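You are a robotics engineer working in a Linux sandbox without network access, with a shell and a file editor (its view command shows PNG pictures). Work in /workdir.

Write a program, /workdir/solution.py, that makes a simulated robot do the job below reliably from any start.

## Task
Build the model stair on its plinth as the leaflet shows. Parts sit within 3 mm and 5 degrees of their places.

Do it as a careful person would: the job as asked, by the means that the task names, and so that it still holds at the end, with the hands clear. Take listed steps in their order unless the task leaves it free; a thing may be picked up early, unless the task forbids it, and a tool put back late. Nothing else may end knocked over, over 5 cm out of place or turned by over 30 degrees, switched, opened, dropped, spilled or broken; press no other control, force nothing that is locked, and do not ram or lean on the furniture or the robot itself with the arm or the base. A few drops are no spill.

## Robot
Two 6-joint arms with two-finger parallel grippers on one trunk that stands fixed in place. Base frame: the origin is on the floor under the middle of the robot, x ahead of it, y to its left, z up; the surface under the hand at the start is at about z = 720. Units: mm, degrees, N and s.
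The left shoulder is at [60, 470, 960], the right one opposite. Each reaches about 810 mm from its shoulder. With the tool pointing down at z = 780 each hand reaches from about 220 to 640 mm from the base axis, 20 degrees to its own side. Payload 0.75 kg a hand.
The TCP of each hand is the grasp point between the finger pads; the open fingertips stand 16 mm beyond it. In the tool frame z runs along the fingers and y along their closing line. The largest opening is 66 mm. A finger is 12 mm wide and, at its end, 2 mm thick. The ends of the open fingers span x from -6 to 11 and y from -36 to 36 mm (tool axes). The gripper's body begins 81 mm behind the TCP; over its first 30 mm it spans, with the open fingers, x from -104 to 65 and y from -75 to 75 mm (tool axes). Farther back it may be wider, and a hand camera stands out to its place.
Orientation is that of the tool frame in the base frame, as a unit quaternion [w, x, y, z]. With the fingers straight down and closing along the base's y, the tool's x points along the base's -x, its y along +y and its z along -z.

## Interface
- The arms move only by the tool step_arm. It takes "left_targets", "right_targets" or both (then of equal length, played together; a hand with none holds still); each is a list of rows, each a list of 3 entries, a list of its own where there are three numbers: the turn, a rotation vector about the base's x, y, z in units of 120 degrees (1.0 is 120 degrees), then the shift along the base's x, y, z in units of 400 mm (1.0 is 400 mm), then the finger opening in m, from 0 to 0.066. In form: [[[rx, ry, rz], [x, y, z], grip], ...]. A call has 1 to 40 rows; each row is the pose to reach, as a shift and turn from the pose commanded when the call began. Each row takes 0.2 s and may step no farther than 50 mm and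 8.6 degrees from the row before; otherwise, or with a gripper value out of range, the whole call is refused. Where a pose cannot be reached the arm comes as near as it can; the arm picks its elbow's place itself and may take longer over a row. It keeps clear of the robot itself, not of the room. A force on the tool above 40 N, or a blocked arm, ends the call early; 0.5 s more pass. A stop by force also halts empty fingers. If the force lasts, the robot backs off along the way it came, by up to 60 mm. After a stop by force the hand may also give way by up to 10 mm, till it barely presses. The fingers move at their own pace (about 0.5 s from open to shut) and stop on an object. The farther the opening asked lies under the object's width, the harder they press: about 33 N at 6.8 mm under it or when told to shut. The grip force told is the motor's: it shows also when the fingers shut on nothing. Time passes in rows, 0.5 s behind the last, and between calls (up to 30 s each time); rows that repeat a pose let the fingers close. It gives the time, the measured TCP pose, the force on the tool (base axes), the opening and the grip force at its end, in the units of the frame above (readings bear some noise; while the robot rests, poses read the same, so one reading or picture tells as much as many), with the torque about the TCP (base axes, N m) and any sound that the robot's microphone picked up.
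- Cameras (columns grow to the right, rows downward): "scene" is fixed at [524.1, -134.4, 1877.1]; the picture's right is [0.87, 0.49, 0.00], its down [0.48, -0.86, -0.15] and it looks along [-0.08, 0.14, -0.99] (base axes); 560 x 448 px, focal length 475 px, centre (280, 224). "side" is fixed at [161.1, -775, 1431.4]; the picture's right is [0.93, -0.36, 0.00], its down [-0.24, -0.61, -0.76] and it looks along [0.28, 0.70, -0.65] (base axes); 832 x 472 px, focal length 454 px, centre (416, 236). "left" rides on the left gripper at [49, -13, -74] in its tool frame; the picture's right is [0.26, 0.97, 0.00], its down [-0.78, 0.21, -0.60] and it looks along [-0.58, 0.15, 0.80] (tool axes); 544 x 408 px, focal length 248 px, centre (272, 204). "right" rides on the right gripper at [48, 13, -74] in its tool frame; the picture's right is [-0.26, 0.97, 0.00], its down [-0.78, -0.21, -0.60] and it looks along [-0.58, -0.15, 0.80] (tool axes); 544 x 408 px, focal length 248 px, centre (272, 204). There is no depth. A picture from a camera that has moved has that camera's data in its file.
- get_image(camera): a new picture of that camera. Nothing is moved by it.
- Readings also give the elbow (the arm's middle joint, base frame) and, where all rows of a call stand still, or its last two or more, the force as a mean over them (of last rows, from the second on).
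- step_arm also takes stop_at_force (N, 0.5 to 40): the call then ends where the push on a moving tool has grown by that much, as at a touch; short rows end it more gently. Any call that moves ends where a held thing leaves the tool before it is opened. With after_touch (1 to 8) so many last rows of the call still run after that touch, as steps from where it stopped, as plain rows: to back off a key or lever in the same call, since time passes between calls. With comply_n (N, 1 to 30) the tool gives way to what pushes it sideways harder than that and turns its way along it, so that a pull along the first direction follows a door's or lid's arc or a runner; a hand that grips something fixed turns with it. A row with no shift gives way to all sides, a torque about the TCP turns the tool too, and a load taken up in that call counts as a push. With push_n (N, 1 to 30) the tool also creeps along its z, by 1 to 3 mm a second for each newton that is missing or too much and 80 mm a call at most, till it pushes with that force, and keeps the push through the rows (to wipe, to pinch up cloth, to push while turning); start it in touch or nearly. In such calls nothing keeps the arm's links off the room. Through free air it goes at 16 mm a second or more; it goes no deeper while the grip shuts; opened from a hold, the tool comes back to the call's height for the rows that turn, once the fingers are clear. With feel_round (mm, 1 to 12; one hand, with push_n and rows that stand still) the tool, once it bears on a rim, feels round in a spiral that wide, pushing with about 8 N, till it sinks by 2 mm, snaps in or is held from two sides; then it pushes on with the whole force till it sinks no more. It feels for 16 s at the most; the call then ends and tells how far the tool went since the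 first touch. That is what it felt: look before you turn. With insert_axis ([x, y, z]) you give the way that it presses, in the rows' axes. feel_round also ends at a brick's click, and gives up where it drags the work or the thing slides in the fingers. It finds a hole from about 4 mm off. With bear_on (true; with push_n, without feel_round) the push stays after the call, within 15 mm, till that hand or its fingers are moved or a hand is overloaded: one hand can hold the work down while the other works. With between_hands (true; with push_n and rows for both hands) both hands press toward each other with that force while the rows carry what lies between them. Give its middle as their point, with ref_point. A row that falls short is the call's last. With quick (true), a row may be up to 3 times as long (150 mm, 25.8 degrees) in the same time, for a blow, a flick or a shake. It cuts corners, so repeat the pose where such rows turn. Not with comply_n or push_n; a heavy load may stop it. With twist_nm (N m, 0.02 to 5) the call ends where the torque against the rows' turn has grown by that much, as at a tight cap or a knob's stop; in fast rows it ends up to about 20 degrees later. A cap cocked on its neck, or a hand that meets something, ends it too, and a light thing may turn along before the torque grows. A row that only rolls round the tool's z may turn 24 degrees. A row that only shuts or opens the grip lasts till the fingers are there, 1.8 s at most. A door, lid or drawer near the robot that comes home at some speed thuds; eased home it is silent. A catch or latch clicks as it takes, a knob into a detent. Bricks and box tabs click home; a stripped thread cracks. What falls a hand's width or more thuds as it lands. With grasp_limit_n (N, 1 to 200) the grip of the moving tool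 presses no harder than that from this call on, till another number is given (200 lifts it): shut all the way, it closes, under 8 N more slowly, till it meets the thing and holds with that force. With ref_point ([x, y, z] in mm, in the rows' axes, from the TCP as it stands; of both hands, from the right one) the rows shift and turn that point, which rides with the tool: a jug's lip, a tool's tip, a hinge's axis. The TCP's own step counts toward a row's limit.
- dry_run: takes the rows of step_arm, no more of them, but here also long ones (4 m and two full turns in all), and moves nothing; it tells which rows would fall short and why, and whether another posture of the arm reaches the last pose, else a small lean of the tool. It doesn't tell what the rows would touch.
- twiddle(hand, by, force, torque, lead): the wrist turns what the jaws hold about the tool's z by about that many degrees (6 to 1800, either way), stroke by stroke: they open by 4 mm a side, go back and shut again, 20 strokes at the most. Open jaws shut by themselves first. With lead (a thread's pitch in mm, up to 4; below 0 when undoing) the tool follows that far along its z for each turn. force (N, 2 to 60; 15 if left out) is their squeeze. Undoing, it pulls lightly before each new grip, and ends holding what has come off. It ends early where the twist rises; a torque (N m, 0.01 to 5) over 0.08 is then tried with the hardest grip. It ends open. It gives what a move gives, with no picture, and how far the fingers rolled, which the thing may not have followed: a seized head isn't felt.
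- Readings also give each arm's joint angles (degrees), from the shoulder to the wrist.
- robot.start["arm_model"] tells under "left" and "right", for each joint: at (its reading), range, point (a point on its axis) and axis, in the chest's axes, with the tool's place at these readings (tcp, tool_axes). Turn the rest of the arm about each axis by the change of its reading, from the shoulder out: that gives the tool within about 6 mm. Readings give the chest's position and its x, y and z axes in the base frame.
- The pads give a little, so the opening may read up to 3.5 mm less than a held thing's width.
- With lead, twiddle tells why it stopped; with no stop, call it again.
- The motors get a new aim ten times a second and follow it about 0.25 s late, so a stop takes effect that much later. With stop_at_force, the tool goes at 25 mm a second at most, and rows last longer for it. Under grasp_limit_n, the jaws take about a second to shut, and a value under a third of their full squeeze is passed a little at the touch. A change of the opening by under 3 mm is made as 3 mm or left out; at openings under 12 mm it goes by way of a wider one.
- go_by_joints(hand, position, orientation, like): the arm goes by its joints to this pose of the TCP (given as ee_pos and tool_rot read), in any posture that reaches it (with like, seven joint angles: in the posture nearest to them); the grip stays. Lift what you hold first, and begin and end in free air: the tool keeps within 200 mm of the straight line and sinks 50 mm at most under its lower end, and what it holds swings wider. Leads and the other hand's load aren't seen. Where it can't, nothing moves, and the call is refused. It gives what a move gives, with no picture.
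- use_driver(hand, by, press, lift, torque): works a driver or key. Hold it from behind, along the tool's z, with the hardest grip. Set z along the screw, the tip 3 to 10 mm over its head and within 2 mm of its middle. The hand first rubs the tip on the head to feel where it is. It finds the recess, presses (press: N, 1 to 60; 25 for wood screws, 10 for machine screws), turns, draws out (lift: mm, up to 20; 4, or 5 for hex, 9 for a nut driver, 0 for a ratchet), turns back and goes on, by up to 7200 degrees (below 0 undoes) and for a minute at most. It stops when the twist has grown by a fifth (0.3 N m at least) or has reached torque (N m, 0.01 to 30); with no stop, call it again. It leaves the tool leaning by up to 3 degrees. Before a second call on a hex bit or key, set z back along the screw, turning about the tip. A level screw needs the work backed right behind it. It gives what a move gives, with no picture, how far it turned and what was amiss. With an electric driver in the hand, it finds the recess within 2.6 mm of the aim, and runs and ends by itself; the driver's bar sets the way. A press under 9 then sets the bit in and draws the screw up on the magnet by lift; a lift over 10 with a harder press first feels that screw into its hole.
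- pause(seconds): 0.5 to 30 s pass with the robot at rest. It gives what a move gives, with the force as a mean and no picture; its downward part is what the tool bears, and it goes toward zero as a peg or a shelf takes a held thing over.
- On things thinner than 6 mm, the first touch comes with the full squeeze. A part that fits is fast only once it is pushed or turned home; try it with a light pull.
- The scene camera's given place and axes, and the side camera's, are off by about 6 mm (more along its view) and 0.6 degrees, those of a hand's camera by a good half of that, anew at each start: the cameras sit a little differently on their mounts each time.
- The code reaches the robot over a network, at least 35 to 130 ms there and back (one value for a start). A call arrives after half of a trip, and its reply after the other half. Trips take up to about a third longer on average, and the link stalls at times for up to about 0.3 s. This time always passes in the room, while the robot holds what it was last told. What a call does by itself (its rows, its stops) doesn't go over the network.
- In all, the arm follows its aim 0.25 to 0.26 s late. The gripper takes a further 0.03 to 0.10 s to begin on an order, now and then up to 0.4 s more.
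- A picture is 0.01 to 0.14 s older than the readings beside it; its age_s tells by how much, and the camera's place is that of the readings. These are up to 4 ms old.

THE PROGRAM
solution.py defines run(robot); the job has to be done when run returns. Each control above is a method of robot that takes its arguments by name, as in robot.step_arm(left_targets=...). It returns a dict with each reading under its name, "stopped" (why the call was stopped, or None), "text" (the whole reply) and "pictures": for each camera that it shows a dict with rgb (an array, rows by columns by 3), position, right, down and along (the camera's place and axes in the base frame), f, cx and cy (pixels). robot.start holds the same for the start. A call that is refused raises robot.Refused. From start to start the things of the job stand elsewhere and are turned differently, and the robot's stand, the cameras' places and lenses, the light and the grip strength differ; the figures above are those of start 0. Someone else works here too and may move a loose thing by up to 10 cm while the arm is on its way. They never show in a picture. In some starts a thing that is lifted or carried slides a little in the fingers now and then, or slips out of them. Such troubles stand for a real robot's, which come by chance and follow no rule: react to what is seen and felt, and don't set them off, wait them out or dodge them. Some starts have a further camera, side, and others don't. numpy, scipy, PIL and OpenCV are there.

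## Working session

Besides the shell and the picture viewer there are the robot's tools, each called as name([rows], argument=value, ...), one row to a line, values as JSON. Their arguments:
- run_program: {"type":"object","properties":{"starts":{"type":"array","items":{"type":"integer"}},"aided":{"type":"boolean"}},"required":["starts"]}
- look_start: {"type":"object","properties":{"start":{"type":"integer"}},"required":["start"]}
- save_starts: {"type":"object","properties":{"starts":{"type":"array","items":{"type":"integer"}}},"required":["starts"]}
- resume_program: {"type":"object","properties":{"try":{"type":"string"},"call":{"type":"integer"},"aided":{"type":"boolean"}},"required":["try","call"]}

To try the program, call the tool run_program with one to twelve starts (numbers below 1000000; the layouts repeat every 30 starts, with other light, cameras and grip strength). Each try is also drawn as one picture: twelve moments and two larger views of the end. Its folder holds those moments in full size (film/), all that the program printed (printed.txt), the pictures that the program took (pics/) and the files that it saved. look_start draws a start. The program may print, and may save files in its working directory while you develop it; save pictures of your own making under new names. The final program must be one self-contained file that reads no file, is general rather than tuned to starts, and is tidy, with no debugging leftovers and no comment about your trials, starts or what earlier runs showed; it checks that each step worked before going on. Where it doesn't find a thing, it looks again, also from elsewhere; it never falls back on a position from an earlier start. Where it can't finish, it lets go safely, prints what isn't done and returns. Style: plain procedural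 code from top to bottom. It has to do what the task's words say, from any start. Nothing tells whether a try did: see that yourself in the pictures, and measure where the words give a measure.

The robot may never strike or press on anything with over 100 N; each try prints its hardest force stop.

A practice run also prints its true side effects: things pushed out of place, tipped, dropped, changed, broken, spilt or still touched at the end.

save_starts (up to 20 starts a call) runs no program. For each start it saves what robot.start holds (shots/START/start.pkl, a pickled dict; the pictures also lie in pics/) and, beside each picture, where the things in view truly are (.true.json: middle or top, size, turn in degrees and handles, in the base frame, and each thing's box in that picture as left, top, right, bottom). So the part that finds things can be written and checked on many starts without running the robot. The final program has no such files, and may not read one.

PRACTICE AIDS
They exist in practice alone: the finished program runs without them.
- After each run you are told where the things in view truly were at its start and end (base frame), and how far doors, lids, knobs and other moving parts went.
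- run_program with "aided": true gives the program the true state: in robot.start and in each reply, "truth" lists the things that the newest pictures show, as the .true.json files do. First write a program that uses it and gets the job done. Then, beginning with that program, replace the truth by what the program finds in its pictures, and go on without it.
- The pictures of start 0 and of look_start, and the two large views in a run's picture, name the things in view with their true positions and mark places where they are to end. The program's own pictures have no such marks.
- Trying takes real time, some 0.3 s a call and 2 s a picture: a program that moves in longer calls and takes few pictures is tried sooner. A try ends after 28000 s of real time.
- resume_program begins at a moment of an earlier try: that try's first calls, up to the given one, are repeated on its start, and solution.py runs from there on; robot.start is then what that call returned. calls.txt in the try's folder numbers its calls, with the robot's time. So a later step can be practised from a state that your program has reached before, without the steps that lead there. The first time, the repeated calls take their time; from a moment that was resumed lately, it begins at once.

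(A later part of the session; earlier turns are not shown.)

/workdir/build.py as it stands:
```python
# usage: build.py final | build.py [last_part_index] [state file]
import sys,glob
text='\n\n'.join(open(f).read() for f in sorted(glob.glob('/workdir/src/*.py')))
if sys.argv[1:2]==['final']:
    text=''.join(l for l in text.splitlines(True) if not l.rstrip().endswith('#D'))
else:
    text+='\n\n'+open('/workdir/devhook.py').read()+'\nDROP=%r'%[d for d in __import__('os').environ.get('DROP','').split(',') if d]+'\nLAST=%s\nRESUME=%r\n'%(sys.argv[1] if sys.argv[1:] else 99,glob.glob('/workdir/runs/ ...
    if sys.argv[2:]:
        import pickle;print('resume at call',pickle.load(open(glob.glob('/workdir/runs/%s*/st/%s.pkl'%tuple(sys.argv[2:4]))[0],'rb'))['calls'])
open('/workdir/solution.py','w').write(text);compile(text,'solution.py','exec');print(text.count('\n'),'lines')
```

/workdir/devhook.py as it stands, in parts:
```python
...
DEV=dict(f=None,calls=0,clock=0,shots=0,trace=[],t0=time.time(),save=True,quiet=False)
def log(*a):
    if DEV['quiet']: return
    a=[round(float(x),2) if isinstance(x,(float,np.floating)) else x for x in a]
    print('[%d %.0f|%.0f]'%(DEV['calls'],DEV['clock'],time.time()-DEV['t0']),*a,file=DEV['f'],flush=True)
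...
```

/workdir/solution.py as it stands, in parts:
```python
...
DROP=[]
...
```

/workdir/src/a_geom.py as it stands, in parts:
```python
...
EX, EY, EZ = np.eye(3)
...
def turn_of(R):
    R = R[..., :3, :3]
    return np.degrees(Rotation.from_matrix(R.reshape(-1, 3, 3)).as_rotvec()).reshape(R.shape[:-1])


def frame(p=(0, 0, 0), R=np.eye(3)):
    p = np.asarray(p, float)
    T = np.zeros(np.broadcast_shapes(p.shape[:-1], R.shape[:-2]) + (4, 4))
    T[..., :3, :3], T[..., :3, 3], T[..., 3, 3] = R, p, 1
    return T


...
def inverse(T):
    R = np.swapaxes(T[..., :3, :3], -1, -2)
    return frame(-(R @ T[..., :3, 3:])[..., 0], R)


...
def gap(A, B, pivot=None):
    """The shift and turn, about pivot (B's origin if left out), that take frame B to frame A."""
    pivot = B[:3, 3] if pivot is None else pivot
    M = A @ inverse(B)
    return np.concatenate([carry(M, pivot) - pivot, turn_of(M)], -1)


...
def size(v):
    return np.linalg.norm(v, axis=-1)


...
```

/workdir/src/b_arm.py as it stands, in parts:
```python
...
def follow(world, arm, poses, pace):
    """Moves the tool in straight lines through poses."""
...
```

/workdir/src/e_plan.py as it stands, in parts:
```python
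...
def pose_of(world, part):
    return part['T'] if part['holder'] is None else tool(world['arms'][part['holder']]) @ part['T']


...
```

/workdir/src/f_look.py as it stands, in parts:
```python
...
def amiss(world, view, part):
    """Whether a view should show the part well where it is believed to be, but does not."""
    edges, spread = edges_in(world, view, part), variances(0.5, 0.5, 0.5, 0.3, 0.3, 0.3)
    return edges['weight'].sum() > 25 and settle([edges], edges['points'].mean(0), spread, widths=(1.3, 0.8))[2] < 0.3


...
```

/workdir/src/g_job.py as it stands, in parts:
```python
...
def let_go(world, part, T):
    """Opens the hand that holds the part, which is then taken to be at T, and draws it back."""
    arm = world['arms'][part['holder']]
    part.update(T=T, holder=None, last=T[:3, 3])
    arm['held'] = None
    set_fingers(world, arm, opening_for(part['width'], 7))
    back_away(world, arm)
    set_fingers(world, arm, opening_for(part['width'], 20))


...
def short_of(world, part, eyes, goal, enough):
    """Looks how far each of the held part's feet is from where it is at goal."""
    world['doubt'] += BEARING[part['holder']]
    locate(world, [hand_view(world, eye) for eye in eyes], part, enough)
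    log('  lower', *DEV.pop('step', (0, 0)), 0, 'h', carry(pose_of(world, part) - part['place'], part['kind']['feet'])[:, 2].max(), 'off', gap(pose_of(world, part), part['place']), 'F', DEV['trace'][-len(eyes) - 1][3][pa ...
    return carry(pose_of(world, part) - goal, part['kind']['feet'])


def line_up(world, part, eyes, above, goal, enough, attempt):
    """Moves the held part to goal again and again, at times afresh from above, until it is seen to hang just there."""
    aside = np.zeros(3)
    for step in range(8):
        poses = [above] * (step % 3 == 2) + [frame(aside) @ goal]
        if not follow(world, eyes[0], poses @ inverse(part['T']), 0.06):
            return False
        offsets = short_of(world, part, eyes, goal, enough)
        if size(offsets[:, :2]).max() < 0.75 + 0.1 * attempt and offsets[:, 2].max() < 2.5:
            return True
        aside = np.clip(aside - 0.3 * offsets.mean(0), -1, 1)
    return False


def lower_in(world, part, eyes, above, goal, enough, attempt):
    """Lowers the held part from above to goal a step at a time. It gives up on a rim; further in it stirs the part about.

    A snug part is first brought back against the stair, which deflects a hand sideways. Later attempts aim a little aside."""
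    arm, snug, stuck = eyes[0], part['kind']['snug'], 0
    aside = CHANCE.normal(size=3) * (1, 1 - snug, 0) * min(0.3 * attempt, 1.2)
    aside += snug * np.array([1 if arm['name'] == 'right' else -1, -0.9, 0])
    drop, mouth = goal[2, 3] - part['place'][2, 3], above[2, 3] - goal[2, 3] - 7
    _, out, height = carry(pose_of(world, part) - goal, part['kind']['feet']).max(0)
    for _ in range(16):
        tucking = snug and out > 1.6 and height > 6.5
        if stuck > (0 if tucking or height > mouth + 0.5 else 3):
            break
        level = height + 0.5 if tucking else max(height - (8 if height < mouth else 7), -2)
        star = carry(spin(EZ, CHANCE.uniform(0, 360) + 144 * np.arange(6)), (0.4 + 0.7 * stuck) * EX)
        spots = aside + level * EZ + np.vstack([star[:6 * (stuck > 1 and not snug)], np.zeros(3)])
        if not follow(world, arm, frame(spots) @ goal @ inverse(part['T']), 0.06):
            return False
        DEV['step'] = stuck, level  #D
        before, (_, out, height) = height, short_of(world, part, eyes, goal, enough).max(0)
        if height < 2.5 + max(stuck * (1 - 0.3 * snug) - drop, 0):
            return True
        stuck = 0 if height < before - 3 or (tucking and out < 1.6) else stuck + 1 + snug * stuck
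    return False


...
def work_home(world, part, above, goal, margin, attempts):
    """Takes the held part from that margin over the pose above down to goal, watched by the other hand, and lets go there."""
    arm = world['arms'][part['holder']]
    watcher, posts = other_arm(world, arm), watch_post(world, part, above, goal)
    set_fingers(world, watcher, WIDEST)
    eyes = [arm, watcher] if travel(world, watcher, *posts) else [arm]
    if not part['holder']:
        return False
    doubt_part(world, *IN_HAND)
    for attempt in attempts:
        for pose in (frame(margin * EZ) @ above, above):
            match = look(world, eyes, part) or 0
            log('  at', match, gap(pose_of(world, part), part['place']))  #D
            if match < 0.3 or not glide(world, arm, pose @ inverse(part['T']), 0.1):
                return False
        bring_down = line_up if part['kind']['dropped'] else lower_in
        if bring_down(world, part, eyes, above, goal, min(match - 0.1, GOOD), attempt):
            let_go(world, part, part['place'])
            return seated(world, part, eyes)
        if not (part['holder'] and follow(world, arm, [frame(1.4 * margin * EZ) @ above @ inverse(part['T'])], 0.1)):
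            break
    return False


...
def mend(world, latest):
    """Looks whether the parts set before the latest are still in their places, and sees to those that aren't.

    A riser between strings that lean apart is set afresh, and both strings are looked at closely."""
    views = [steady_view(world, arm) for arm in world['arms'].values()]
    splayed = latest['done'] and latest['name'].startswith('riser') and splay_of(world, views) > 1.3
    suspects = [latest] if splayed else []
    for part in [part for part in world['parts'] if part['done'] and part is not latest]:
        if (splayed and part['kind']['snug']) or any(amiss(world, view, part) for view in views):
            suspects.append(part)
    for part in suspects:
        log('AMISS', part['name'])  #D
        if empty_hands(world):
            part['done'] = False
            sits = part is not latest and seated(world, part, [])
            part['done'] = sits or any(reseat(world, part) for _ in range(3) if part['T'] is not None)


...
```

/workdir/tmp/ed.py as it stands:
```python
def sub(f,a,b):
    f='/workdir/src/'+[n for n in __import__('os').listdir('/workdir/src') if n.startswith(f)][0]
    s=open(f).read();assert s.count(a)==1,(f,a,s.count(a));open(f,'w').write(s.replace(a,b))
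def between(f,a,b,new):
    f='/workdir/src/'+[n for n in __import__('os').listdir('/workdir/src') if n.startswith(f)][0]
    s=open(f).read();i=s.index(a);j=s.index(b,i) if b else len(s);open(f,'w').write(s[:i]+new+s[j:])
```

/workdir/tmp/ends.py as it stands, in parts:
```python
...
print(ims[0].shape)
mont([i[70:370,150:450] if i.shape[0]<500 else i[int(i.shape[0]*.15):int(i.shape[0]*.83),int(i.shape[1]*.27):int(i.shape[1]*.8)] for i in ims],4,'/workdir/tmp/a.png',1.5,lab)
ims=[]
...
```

```bash
cd /workdir; python3 - <<'E'
import sys; sys.path.insert(0,'/workdir/tmp')
from ed import *
sub('g','''    """Lowers the held part from above to goal a step at a time. It gives up on a rim; further in it stirs the part about.

    A snug part is first brought back against the stair, which deflects a hand sideways. Later attempts aim a little aside."""''',
'''    """Lowers the held part from above to goal a step at a time. Where it sticks, it stirs the part about.

    It gives up on a rim, and when the part pivots in the fingers or strays. A snug part is first brought back against the
    stair, which deflects a hand sideways. Later attempts aim a little aside."""''')
sub('g','''max(height - (8 if height < mouth else 7), -2)''','''max(height - (8 if height < mouth else 7), min(drop - 2, 0))''')
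sub('g','''        before, (_, out, height) = height, short_of(world, part, eyes, goal, enough).max(0)
''','''        offsets = short_of(world, part, eyes, goal, enough)
        before, (_, out, height) = height, offsets.max(0)
        if size(offsets[:, :2]).max() > 8 or size(gap(pose_of(world, part), goal)[3:5]) > 5:
            break
''')
sub('g','''    arm = world['arms'][part['holder']]
    watcher, posts = other_arm''','''    arm, grasp = world['arms'][part['holder']], inverse(part['T'])
    watcher, posts = other_arm''')
sub('g','''        if not (part['holder'] and follow(world, arm, [frame(1.4 * margin * EZ) @ above @ inverse(part['T'])], 0.1)):
            break
''','''        raised = part['holder'] and follow(world, arm, [frame(1.4 * margin * EZ) @ above @ inverse(part['T'])], 0.1)
        if not raised or size(turn_of(grasp @ part['T'])) > 12:
            break
''')
sub('g','''    A riser between strings that lean apart is set afresh, and both strings are looked at closely."""''',
'''    A riser between strings that lean apart is set afresh, and both strings are looked at closely; so are the posts after
    the handrail would not go in."""''')
sub('g','''    suspects = [latest] if splayed else []
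''','''    jostled = latest['name'] == 'handrail' and not latest['done']
    suspects = [latest] if splayed else []
''')
sub('g','''        if (splayed and part['kind']['snug']) or any(amiss(world, view, part) for view in views):
''','''        doubtful = (splayed and part['kind']['snug']) or (jostled and part['name'].endswith('post'))
        if doubtful or any(amiss(world, view, part) for view in views):
''')
E
grep -n "def turn_of" -A8 src/a_geom.py; grep -n "def gap" -A8 src/a_geom.py; python3 build.py 99 055_start164 handrail
```

```text
24:def turn_of(R):
25-    R = R[..., :3, :3]
26-    return np.degrees(Rotation.from_matrix(R.reshape(-1, 3, 3)).as_rotvec()).reshape(R.shape[:-1])
27-
28-
29-def frame(p=(0, 0, 0), R=np.eye(3)):
30-    p = np.asarray(p, float)
31-    T = np.zeros(np.broadcast_shapes(p.shape[:-1], R.shape[:-2]) + (4, 4))
32-    T[..., :3, :3], T[..., :3, 3], T[..., 3, 3] = R, p, 1
58:def gap(A, B, pivot=None):
59-    """The shift and turn, about pivot (B's origin if left out), that take frame B to frame A."""
60-    pivot = B[:3, 3] if pivot is None else pivot
61-    M = A @ inverse(B)
62-    return np.concatenate([carry(M, pivot) - pivot, turn_of(M)], -1)
63-
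64-
65-def any_turns(count):
66-    return Rotation.from_quat(CHANCE.normal(size=(count, 4))).as_matrix()
resume at call 913
2260 lines
```

```bash
cd /workdir; cat >> devhook.py <<'E'
_lower_in=lower_in
def lower_in(world,part,eyes,above,goal,enough,attempt):
    n=next((int(d[5:]) for d in DROP if d.startswith('CATCH')),0)
    if part['name']=='handrail' and DEV.get('catch',0)<n:
        DEV['catch']=DEV.get('catch',0)+1;goal=frame(2.6*EY)@goal;log('BIAS')
    return _lower_in(world,part,eyes,above,goal,enough,attempt)
E
DROP=CATCH3 python3 build.py 99 055_start164 handrail
```

```text
resume at call 913
2266 lines
```

resume_program(try="055_start164", call=913)

```text
start 164: the program ran to its end; ended at 2154 s after 149 calls; force stops 0; side effects: none; picture: runs/056_start164/film.png
truly, at the start (base frame, mm): plain string middle [565.0, -260.0, 790.0], turned -90.0 degrees; bored string middle [625.0, -260.0, 790.0], turned -90.0 degrees; riser middle [565.0, 372.0, 739.0], turned -90.0 degrees; tread middle [399.0, 444.0, 732.0], turned -97.0 degrees; spindle middle [455.0, -185.0, 786.0], turned -90.0 degrees; riser middle [565.0, 334.0, 739.0], turned -90.0 degrees; tread middle [399.0, 347.0, 732.0], turned -90.0 degrees; spindle middle [455.0, -225.0, 786.0], turned -90.0 degrees; riser middle [565.0, 296.0, 739.0], turned -90.0 degrees; tread middle [407.0, 272.0, 732.0], turned -93.0 degrees; spindle middle [455.0, -265.0, 786.0], turned -90.0 degrees; riser middle [565.0, 258.0, 739.0], turned -90.0 degrees; tread middle [402.0, 190.0, 732.0], turned -90.0 degrees; spindle middle [455.0, -305.0, 786.0], turned -90.0 degrees; handrail middle [416.0, -7.0, 728.0], turned -98.0 degrees; short newel post middle [407.0, -380.0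, 804.0], turned -90.0 degrees
truly, at the end (base frame, mm): plain string middle [523.0, 49.0, 797.0], turned -90.0 degrees; bored string middle [607.0, 49.0, 796.0], turned -90.0 degrees; riser middle [564.0, -2.0, 839.0], turned -90.0 degrees; tread middle [565.0, -14.0, 858.0], turned -90.0 degrees; spindle middle [607.0, 117.0, 814.0], turned 51.0 degrees; riser middle [565.0, 43.0, 809.0], turned -90.0 degrees; tread middle [565.0, 29.0, 828.0], turned -90.0 degrees; spindle middle [607.0, 73.0, 844.0], turned 71.0 degrees; riser middle [565.0, 87.0, 779.0], turned 90.0 degrees; tread middle [565.0, 73.0, 798.0], turned -89.0 degrees; spindle middle [607.0, 29.0, 874.0], turned -12.0 degrees; riser middle [565.0, 131.0, 749.0], turned -90.0 degrees; tread middle [565.0, 117.0, 768.0], turned -89.0 degrees; spindle middle [607.0, -15.0, 904.0], turned -10.0 degrees; handrail middle [607.0, 51.0, 923.0], turned -90.0 degrees; short newel post middle [607.0, 158.0, 804.0], turned -90.0 degrees
The stair is built.
```

```bash
cd /workdir; grep -v '#' runs/056_start164/log.txt | grep -vE 'wider|travel|posts' | cut -c1-170 | head -90
```

```text
[913 0|7] STATE handrail call 913
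[917 1853|19] inspect V1 handrail [0.65 0.65 0.48 0.34 0.34 0.34] [-0. -0. -8.] [-149.  -56.    8.] TRUE None
[917 1853|20] PLAN handrail 0 0 0 left at [ 0. 65.  6.] dir [ 0.  -0.2 -1. ] cl [-1.  0. -0.]
[927 1882|29]   seen handrail [-0.02 -4.21  4.95  0.72 -1.76  0.11]
[928 1884|30]   closed 14.8 for 15.8 tool moved [ 0.91 -0.4   0.68  0.07 -0.25 -0.  ]
[930 1886|32]   in hand [-1.01 -0.18  2.56 -0.84 -0.45  0.61] 14.8
[930 1886|32] PLAN handrail 0.12 0 0 left at [-0. 64.  9.] dir [ 0.  -0.2 -1. ] cl [-1. -0. -0.]
[934 1899|41]   at 0.56 [ 0.94  5.15 61.75 -0.88 -0.4   1.06]
[937 1904|46]   at 0.59 [-0.94  0.56 49.44  0.27  0.31  0.08]
[938 1907|47] BIAS
[941 1910|49]   lower 0 37.19 0 h 32.46 off [-1.01  1.53 32.26 -0.12  0.65 -0.37] F [24.2, -10.6, 0.0]
[944 1913|52]   lower 0 24.46 0 h 24.64 off [-0.17  3.62 24.57  0.04  0.34  0.17] F [-10.7, 4.2, -4.3]
[947 1916|54]   lower 0 16.64 0 h 15.09 off [ 0.51  3.51 14.61  0.28  0.22  0.15] F [13.6, -5.8, -0.7]
[950 1918|57]   lower 0 7.09 0 h 7.05 off [-0.03  3.01  6.99  0.03  0.29 -0.04] F [-10.2, 4.1, -4.1]
[953 1921|60]   lower 0 -0.95 0 h 0.6 off [0.49 0.94 0.46 0.08 0.02 0.3 ] F [6.5, -3.0, -1.2]
[958 1926|64] PUT handrail 0.55 [0.1  0.49 0.51 0.08 0.4  0.44]
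[960 1926|67] STATE lower cap call 960
[963 1944|80] inspect V2 lower cap [0.47 0.47 0.46 0.46 0.46 0.44] [-0. -0.  3.] [-224. -263.   16.] TRUE None
[963 1944|82] PLAN lower cap 0 0 0 right at [-0.  0. 23.] dir [-0.3  0.  -0.9] cl [0. 1. 0.] -> left at [0. 0. 5.] dir [-0.   0.9 -0.3] cl [1. 0. 0.]
[972 1967|89]   seen lower cap [ 0.15 -0.82  2.55 -0.2   0.17 -0.79]
[973 1969|90]   closed 17.2 for 19.0 tool moved [ 0.59  0.54 -0.06  0.15 -0.2   0.27]
[975 1971|91]   in hand [ 0.57  0.18  0.66 -0.42  0.27  0.07] 17.2
[975 1971|93] PLAN lower cap 0.12 0 0 right at [ 0. -0. 24.] dir [-0.3 -0.  -0.9] cl [-0.  1. -0.] -> left at [0. 0. 5.] dir [ 0.  -0.9 -0.3] cl [-1. -0. -0.]
[987 2002|105]   seen lower cap [ 0.97  0.32  1.21 -0.01  0.1   0.32]
[988 2003|105]   closed 28.1 for 28.8 tool moved [ 0.28 -0.18 -0.19 -0.16 -0.27  0.05]
[991 2007|108]   in hand [ 0.15  0.04 -0.69  0.19 -0.39  0.01] 28.1
[991 2007|110] PLAN lower cap 0.25 0 0 left at [ 0. -1.  5.] dir [-0.  -0.9 -0.3] cl [-1.  0.  0.]
[998 2037|126]   at 0.59 [ 0.14  0.77 35.12  0.3   0.03  0.31]
[1001 2041|130]   at 0.69 [ 1.09  0.47 16.64  0.34 -0.3   0.18]
[1005 2046|133]   lower 0 2.49 0 h 1.04 off [-0.4  -0.24  1.   -0.   -0.23 -0.23] F [13.7, -2.6, -2.1]
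[1010 2052|137] PUT lower cap 0.6 [ 0.16  0.12 -0.48  0.17 -0.07  0.1 ]
[1012 2052|144] STATE upper cap call 1012
[1015 2071|152] inspect V3 upper cap [0.62 0.61 0.61 0.61 0.61 0.61] [ -0.  -0. 142.] [ -48. -224.   17.] TRUE None
[1015 2071|154] PLAN upper cap 0 0 0 right at [ 0. -1. 23.] dir [ 0.5 -0.6 -0.6] cl [1. 1. 0.]
[1025 2094|161]   seen upper cap [ 0.07 -0.12 -0.11 -0.09  0.05  0.05]
[1026 2096|161]   closed 17.2 for 19.0 tool moved [ 0.55  0.57  0.77  0.16 -0.15  0.04]
[1028 2098|163]   in hand [0.31 0.05 0.71 0.19 0.19 0.85] 17.2
[1028 2098|164] PLAN upper cap 0.12 0 0 right at [ 0. -0. 24.] dir [ 0.5 -0.6 -0.6] cl [ 1.  1. -0.]
[1033 2113|174]   at 0.48 [ 0.67 -1.42 35.28  0.46 -0.45  0.28]
[1036 2117|177]   at 0.5 [-1.   -1.35 18.07  0.08 -0.08  0.27]
[1040 2122|181]   lower 0 1.12 0 h 6.14 off [ 0.23  0.56  5.91  0.53 -0.79 -0.02] F [3.4, 2.7, 1.5]
[1043 2125|184]   at 0.53 [-0.68  0.28 20.03  0.29  0.03  0.26]
[1046 2128|186]   at 0.53 [-0.73  0.23 12.17 -0.05  0.44  0.21]
[1050 2133|189]   lower 0 2.66 0 h 5.19 off [-0.33 -0.41  5.11  0.1  -0.37  0.14] F [5.3, 3.3, 2.3]
[1053 2136|191]   lower 0 -1.81 0 h 0.28 off [ 0.03  0.39  0.21  0.19 -0.22  0.12] F [-1.9, -2.6, -3.0]
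[1058 2141|195] PUT upper cap 0.61 [-0.04  0.24  0.15  0.08 -0.14  0.04]
[1062 2154|199] FINISHED []
```

```bash
cd /workdir; sed -i 's/goal=frame(2.6\*EY)@goal/goal=frame((5.5,-4.5,5.5)[DEV["catch"]%3]*EY)@goal/' devhook.py; DROP=CATCH7 python3 build.py 16 055_start164 handrail
```

```text
resume at call 913
2266 lines
```

resume_program(try="055_start164", call=913)

```text
start 164: the program ran to its end; ended at 1950 s after 50 calls; force stops 0; side effects: none; picture: runs/057_start164/film.png
truly, at the start (base frame, mm): plain string middle [565.0, -260.0, 790.0], turned -90.0 degrees; bored string middle [625.0, -260.0, 790.0], turned -90.0 degrees; riser middle [565.0, 372.0, 739.0], turned -90.0 degrees; tread middle [399.0, 444.0, 732.0], turned -97.0 degrees; spindle middle [455.0, -185.0, 786.0], turned -90.0 degrees; riser middle [565.0, 334.0, 739.0], turned -90.0 degrees; tread middle [399.0, 347.0, 732.0], turned -90.0 degrees; spindle middle [455.0, -225.0, 786.0], turned -90.0 degrees; riser middle [565.0, 296.0, 739.0], turned -90.0 degrees; tread middle [407.0, 272.0, 732.0], turned -93.0 degrees; spindle middle [455.0, -265.0, 786.0], turned -90.0 degrees; riser middle [565.0, 258.0, 739.0], turned -90.0 degrees; tread middle [402.0, 190.0, 732.0], turned -90.0 degrees; spindle middle [455.0, -305.0, 786.0], turned -90.0 degrees; handrail middle [416.0, -7.0, 728.0], turned -98.0 degrees; short newel post middle [407.0, -380.0, 804.0], turned -90.0 degrees
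truly, at the end (base frame, mm): plain string middle [523.0, 49.0, 797.0], turned -90.0 degrees; bored string middle [607.0, 49.0, 796.0], turned -90.0 degrees; riser middle [564.0, -2.0, 839.0], turned -90.0 degrees; tread middle [565.0, -14.0, 858.0], turned -90.0 degrees; spindle middle [607.0, 117.0, 814.0], turned 51.0 degrees; riser middle [565.0, 43.0, 809.0], turned -90.0 degrees; tread middle [565.0, 29.0, 828.0], turned -90.0 degrees; spindle middle [607.0, 73.0, 844.0], turned 70.0 degrees; tread middle [565.0, 73.0, 798.0], turned -89.0 degrees; spindle middle [607.0, 29.0, 874.0], turned -12.0 degrees; tread middle [565.0, 117.0, 768.0], turned -89.0 degrees; spindle middle [607.0, -15.0, 904.0], turned -10.0 degrees; handrail middle [607.0, 47.0, 924.0], turned -90.0 degrees; short newel post middle [607.0, 158.0, 804.0], turned -91.0 degrees; newel cap middle [341.0, -215.0, 737.0], turned 93.0 degrees; tall newel post middle [607.0, -58.0, 933.0], turned -90.0 degrees
```

```bash
cd /workdir; grep -v '#' runs/057_start164/log.txt | grep -vE 'wider|travel|posts' | cut -c1-150 | head -130
```

```text
[913 0|6] STATE handrail call 913
[917 1853|15] inspect V1 handrail [0.65 0.65 0.51 0.32 0.32 0.31] [-0. -0. -8.] [-149.  -56.    8.] TRUE None
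[917 1853|15] PLAN handrail 0 0 0 left at [ 0. 65.  6.] dir [ 0.  -0.2 -1. ] cl [-1.  0. -0.]
[927 1880|23]   seen handrail [-0.67 -4.03  5.62  0.71  1.12  0.29]
[928 1882|23]   closed 14.8 for 15.8 tool moved [ 0.88 -0.46  0.26 -0.14 -0.46 -0.06]
[930 1884|25]   in hand [-1.18 -0.41  1.36 -0.72 -0.32  0.26] 14.8
[930 1884|25] PLAN handrail 0.12 0 0 left at [-0. 64.  8.] dir [ 0.  -0.2 -1. ] cl [-1. -0. -0.]
[934 1895|40]   SLID handrail [  6.  -5.   2.   4.   3.   1.  -1.  -4.  -5.  -6.  -2.  13.  -7.  -7. -14. -15. -12. -13. -10. -13. -13.]
[934 1895|41]   at 0.48 [ 1.33  4.4  65.79 -0.43 -0.38  0.61]
[937 1908|56]   at 0.49 [ 0.76  1.16 58.68 -0.16 -0.62  0.25]
[938 1920|59] BIAS
[941 1922|61]   lower 0 35.4 0 h 33.69 off [ 0.94 -4.02 33.49  0.12 -0.25  0.36] F [15.7, -5.4, 0.2]
[944 1924|63]   lower 0 25.69 0 h 20.15 off [-1.31 -4.15 19.8   0.2   0.27  0.32] F [-5.3, 2.1, -4.3]
[947 1927|66]   lower 0 12.15 0 h 9.75 off [-1.07 -5.05  9.68 -0.04 -0.08  0.28] F [19.3, -7.6, 0.6]
[950 1929|70]   lower 0 1.75 0 h 4.53 off [-1.23 -5.53  4.1  -0.25 -0.27  0.04] F [-14.7, 5.2, -1.9]
[953 1932|74]   lower 0 -2.0 0 h 1.9 off [-1.94 -5.21  1.73 -0.1  -0.41 -0.19] F [-14.5, 5.3, -1.7]
[958 1938|79] PUT handrail 0.56 [-0.58 -0.37 -2.02  0.09 -0.16  0.28]
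[960 1938|81] AMISS tall post
[960 1938|81] PUT tall post 0 [0. 0. 0. 0. 0. 0.]
[963 1949|85] PUT tall post 0.7 [ 0.64 -0.53 -1.38  0.68  0.27  0.32]
[963 1949|85] STATE lower cap call 963
```

```bash
cd /workdir; sed -i 's/goal=frame((5.5,-4.5,5.5)\[DEV\["catch"\]%3\]\*EY)@goal/goal=motion(np.array([0,0,0,0,0,1.3]),np.array([42,-100,200.]))@goal/' devhook.py; tail -4 devhook.py; DROP=CATCH7 python3 build.py 16 055_start164 handrail
```

```text
    n=next((int(d[5:]) for d in DROP if d.startswith('CATCH')),0)
    if part['name']=='handrail' and DEV.get('catch',0)<n:
        DEV['catch']=DEV.get('catch',0)+1;goal=motion(np.array([0,0,0,0,0,1.3]),np.array([42,-100,200.]))@goal;log('BIAS')
    return _lower_in(world,part,eyes,above,goal,enough,attempt)
resume at call 913
2266 lines
```

resume_program(try="055_start164", call=913)

```text
start 164: the program ran to its end; ended at 2148 s after 121 calls; force stops 0; side effects: none; picture: runs/058_start164/film.png
truly, at the start (base frame, mm): plain string middle [565.0, -260.0, 790.0], turned -90.0 degrees; bored string middle [625.0, -260.0, 790.0], turned -90.0 degrees; riser middle [565.0, 372.0, 739.0], turned -90.0 degrees; tread middle [399.0, 444.0, 732.0], turned -97.0 degrees; spindle middle [455.0, -185.0, 786.0], turned -90.0 degrees; riser middle [565.0, 334.0, 739.0], turned -90.0 degrees; tread middle [399.0, 347.0, 732.0], turned -90.0 degrees; spindle middle [455.0, -225.0, 786.0], turned -90.0 degrees; riser middle [565.0, 296.0, 739.0], turned -90.0 degrees; tread middle [407.0, 272.0, 732.0], turned -93.0 degrees; spindle middle [455.0, -265.0, 786.0], turned -90.0 degrees; riser middle [565.0, 258.0, 739.0], turned -90.0 degrees; tread middle [402.0, 190.0, 732.0], turned -90.0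 degrees; spindle middle [455.0, -305.0, 786.0], turned -90.0 degrees; handrail middle [416.0, -7.0, 728.0], turned -98.0 degrees; short newel post middle [407.0, -380.0, 804.0], turned -90.0 degrees
truly, at the end (base frame, mm): plain string middle [523.0, 49.0, 797.0], turned -90.0 degrees; bored string middle [607.0, 49.0, 796.0], turned -90.0 degrees; riser middle [565.0, -2.0, 839.0], turned -90.0 degrees; tread middle [565.0, -14.0, 858.0], turned -90.0 degrees; spindle middle [609.0, 113.0, 814.0], turned 53.0 degrees; riser middle [565.0, 43.0, 809.0], turned -90.0 degrees; tread middle [565.0, 29.0, 828.0], turned -90.0 degrees; spindle middle [609.0, 69.0, 844.0], turned 74.0 degrees; riser middle [565.0, 87.0, 779.0], turned 90.0 degrees; tread middle [565.0, 73.0, 798.0], turned -90.0 degrees; spindle middle [607.0, 29.0, 874.0], turned -12.0 degrees; riser middle [565.0, 131.0, 749.0], turned -90.0 degrees; tread middle [565.0, 117.0, 768.0], turned -90.0 degrees; spindle middle [607.0, -15.0, 904.0], turned -10.0 degrees; handrail middle [607.0, 54.0, 924.0], turned -90.0 degrees; short newel post middle [607.0, 160.0, 804.0], turned -90.0 degrees
```

```bash
cd /workdir; grep -v '#' runs/058_start164/log.txt | grep -vE 'wider|travel|posts' | cut -c1-120 | head -130
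```

```text
[913 0|5] STATE handrail call 913
[917 1852|14] inspect V1 handrail [0.66 0.66 0.51 0.33 0.31 0.31] [-0. -0. -8.] [-149.  -56.    8.] TRUE None
[917 1852|14] PLAN handrail 0 0 0 left at [ 0. 65.  6.] dir [ 0.  -0.2 -1. ] cl [-1.  0. -0.]
[926 1878|21]   seen handrail [-0.77 -4.45  4.84  1.57  1.37  0.07]
[927 1879|21]   closed 14.8 for 15.8 tool moved [-0.03 -0.45  0.03 -0.2  -0.06 -0.2 ]
[929 1881|23]   in hand [-1.06 -0.42  1.02 -0.54  0.21 -0.02] 14.8
[929 1881|23] PLAN handrail 0.12 0 0 left at [-0. 64.  7.] dir [ 0.  -0.2 -1. ] cl [-1. -0. -0.]
[933 1894|37]   at 0.57 [-0.35  2.59 64.24 -0.27  0.32  0.43]
[936 1905|49]   at 0.5 [ 0.44  2.37 54.46  0.02 -0.17  0.15]
[937 1915|51] BIAS
[940 1918|54]   lower 0 34.41 0 h 35.14 off [-1.85 -0.86 33.51  0.94 -0.33  1.35] F [19.7, -8.2, 1.7]
[943 1921|56]   lower 0 27.14 0 h 34.09 off [-2.02 -3.95 26.8   4.12 -0.7   1.28] F [19.3, -8.3, 4.3]
[946 1924|66]   at 0.47 [-2.08 -1.33 54.53  0.38  0.45 -0.22]
[949 1934|78]   at 0.47 [-0.92 -0.21 50.14  0.16  0.45 -0.06]
[950 1945|81] BIAS
[953 1948|83]   lower 0 41.09 0 h 39.33 off [-1.66  1.29 38.89  0.26 -0.03  1.53] F [-1.0, 0.7, -2.7]
[956 1951|85]   lower 0 32.33 0 h 36.27 off [-3.15  0.03 34.82  0.83 -0.29  1.37] F [-15.3, 5.8, -2.6]
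[959 1953|87]   lower 0 28.27 0 h 33.96 off [-3.58 -4.03 28.25  3.24 -0.33  1.4 ] F [-4.1, 1.6, -0.2]
[962 1956|90]   lower 1 25.96 0 h 33.74 off [-2.35 -5.09 27.08  3.77 -0.38  1.32] F [16.5, -5.6, 2.3]
[966 1962|94] AMISS short post
[966 1962|94] SET DOWN handrail (array([-174.97,  -41.51,    0.  ]), array([ 0.  ,  0.  , 16.14]))
[972 1983|100] PUT short post 0 [0. 0. 0. 0. 0. 0.]
[975 1988|103] PUT short post 0.74 [-0.27  0.49 -0.1  -0.27  0.05 -0.52]
[975 1988|103] AMISS tall post
[975 1988|103] PUT tall post 0 [0. 0. 0. 0. 0. 0.]
[978 1999|107] PUT tall post 0.6 [-0.1   0.08 -0.21 -0.06  0.21  0.34]
[981 2010|119] inspect V2 handrail [0.66 0.65 0.65 0.39 0.39 0.31] [-0. -0. 16.] [-174.  -47.    9.] TRUE None
[983 2028|149] inspect V3 handrail [0.65 0.65 0.65 0.65 0.65 0.33] [-0.  0. 16.] [-174.  -48.    9.] TRUE None
[983 2028|150] PLAN handrail 1.12 0 0 left at [ 0. 38.  6.] dir [ 0.  -0.3 -0.9] cl [-1.  0. -0.]
[991 2073|160]   seen handrail [ 1.99 -3.56  6.77 -1.02  1.16  0.37]
[992 2074|160]   closed 15.2 for 15.8 tool moved [ 0.58  0.18 -0.01  0.04  0.02 -0.21]
[994 2077|161]   in hand [-0.12 -0.69  1.41 -0.39  0.67 -0.1 ] 15.2
[994 2077|162] PLAN handrail 1.25 0 0 left at [-1. 38.  7.] dir [ 0.  -0.3 -0.9] cl [-1. -0. -0.]
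[998 2089|176]   at 0.48 [-0.13  1.66 65.68  1.4   0.13  0.35]
[1001 2099|188]   at 0.48 [-1.62  0.29 47.52 -0.01  0.26 -0.03]
[1002 2110|191] BIAS
[1005 2113|193]   lower 0 36.79 0 h 35.74 off [-2.36  2.26 35.72 -0.   -0.37  1.56] F [8.1, -3.7, -1.2]
[1008 2116|194]   lower 0 27.74 0 h 25.05 off [-2.74  0.12 24.84  0.12 -0.32  1.41] F [19.2, -7.6, -0.2]
[1011 2118|196]   lower 0 17.05 0 h 19.77 off [-3.53 -0.23 19.24 -0.3  -0.43  1.56] F [-13.0, 5.0, -1.9]
[1014 2120|198]   lower 0 11.77 0 h 13.2 off [-3.42 -0.81 13.19  0.01 -0.54  1.58] F [-4.0, 0.1, -2.8]
[1017 2123|201]   lower 0 5.2 0 h 7.48 off [-4.24 -1.27  7.07 -0.23 -0.57  1.35] F [2.0, -0.3, -0.9]
[1020 2126|204]   lower 0 -0.52 0 h 2.71 off [-2.97 -0.07  2.59 -0.06 -0.69  1.29] F [-10.2, 2.8, -0.5]
[1023 2128|208]   lower 0 -2.0 0 h 1.93 off [-2.91 -0.45  1.91 -0.01 -0.6   1.21] F [5.8, -2.3, 0.1]
[1028 2134|212] PUT handrail 0.54 [-0.27  0.39  2.23  0.24 -0.47  0.68]
[1032 2146|217] PUT handrail 0.61 [-0.27 -0.05 -0.04  0.09 -0.19 -0.05]
[1034 2146|218] STATE lower cap call 1034
```

```bash
cd /workdir; mkdir -p old/v13; cp src/*.py old/v13/; python3 build.py final; cp solution.py old/v13_final.py; python3 build.py; grep -n "^DROP\|^RESUME\|^LAST" solution.py; df -h /workdir | tail -1
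```

```text
2105 lines
2266 lines
2264:DROP=[]
2265:LAST=99
2266:RESUME=None
/dev/vda        252G   24G   58G  30% /
```

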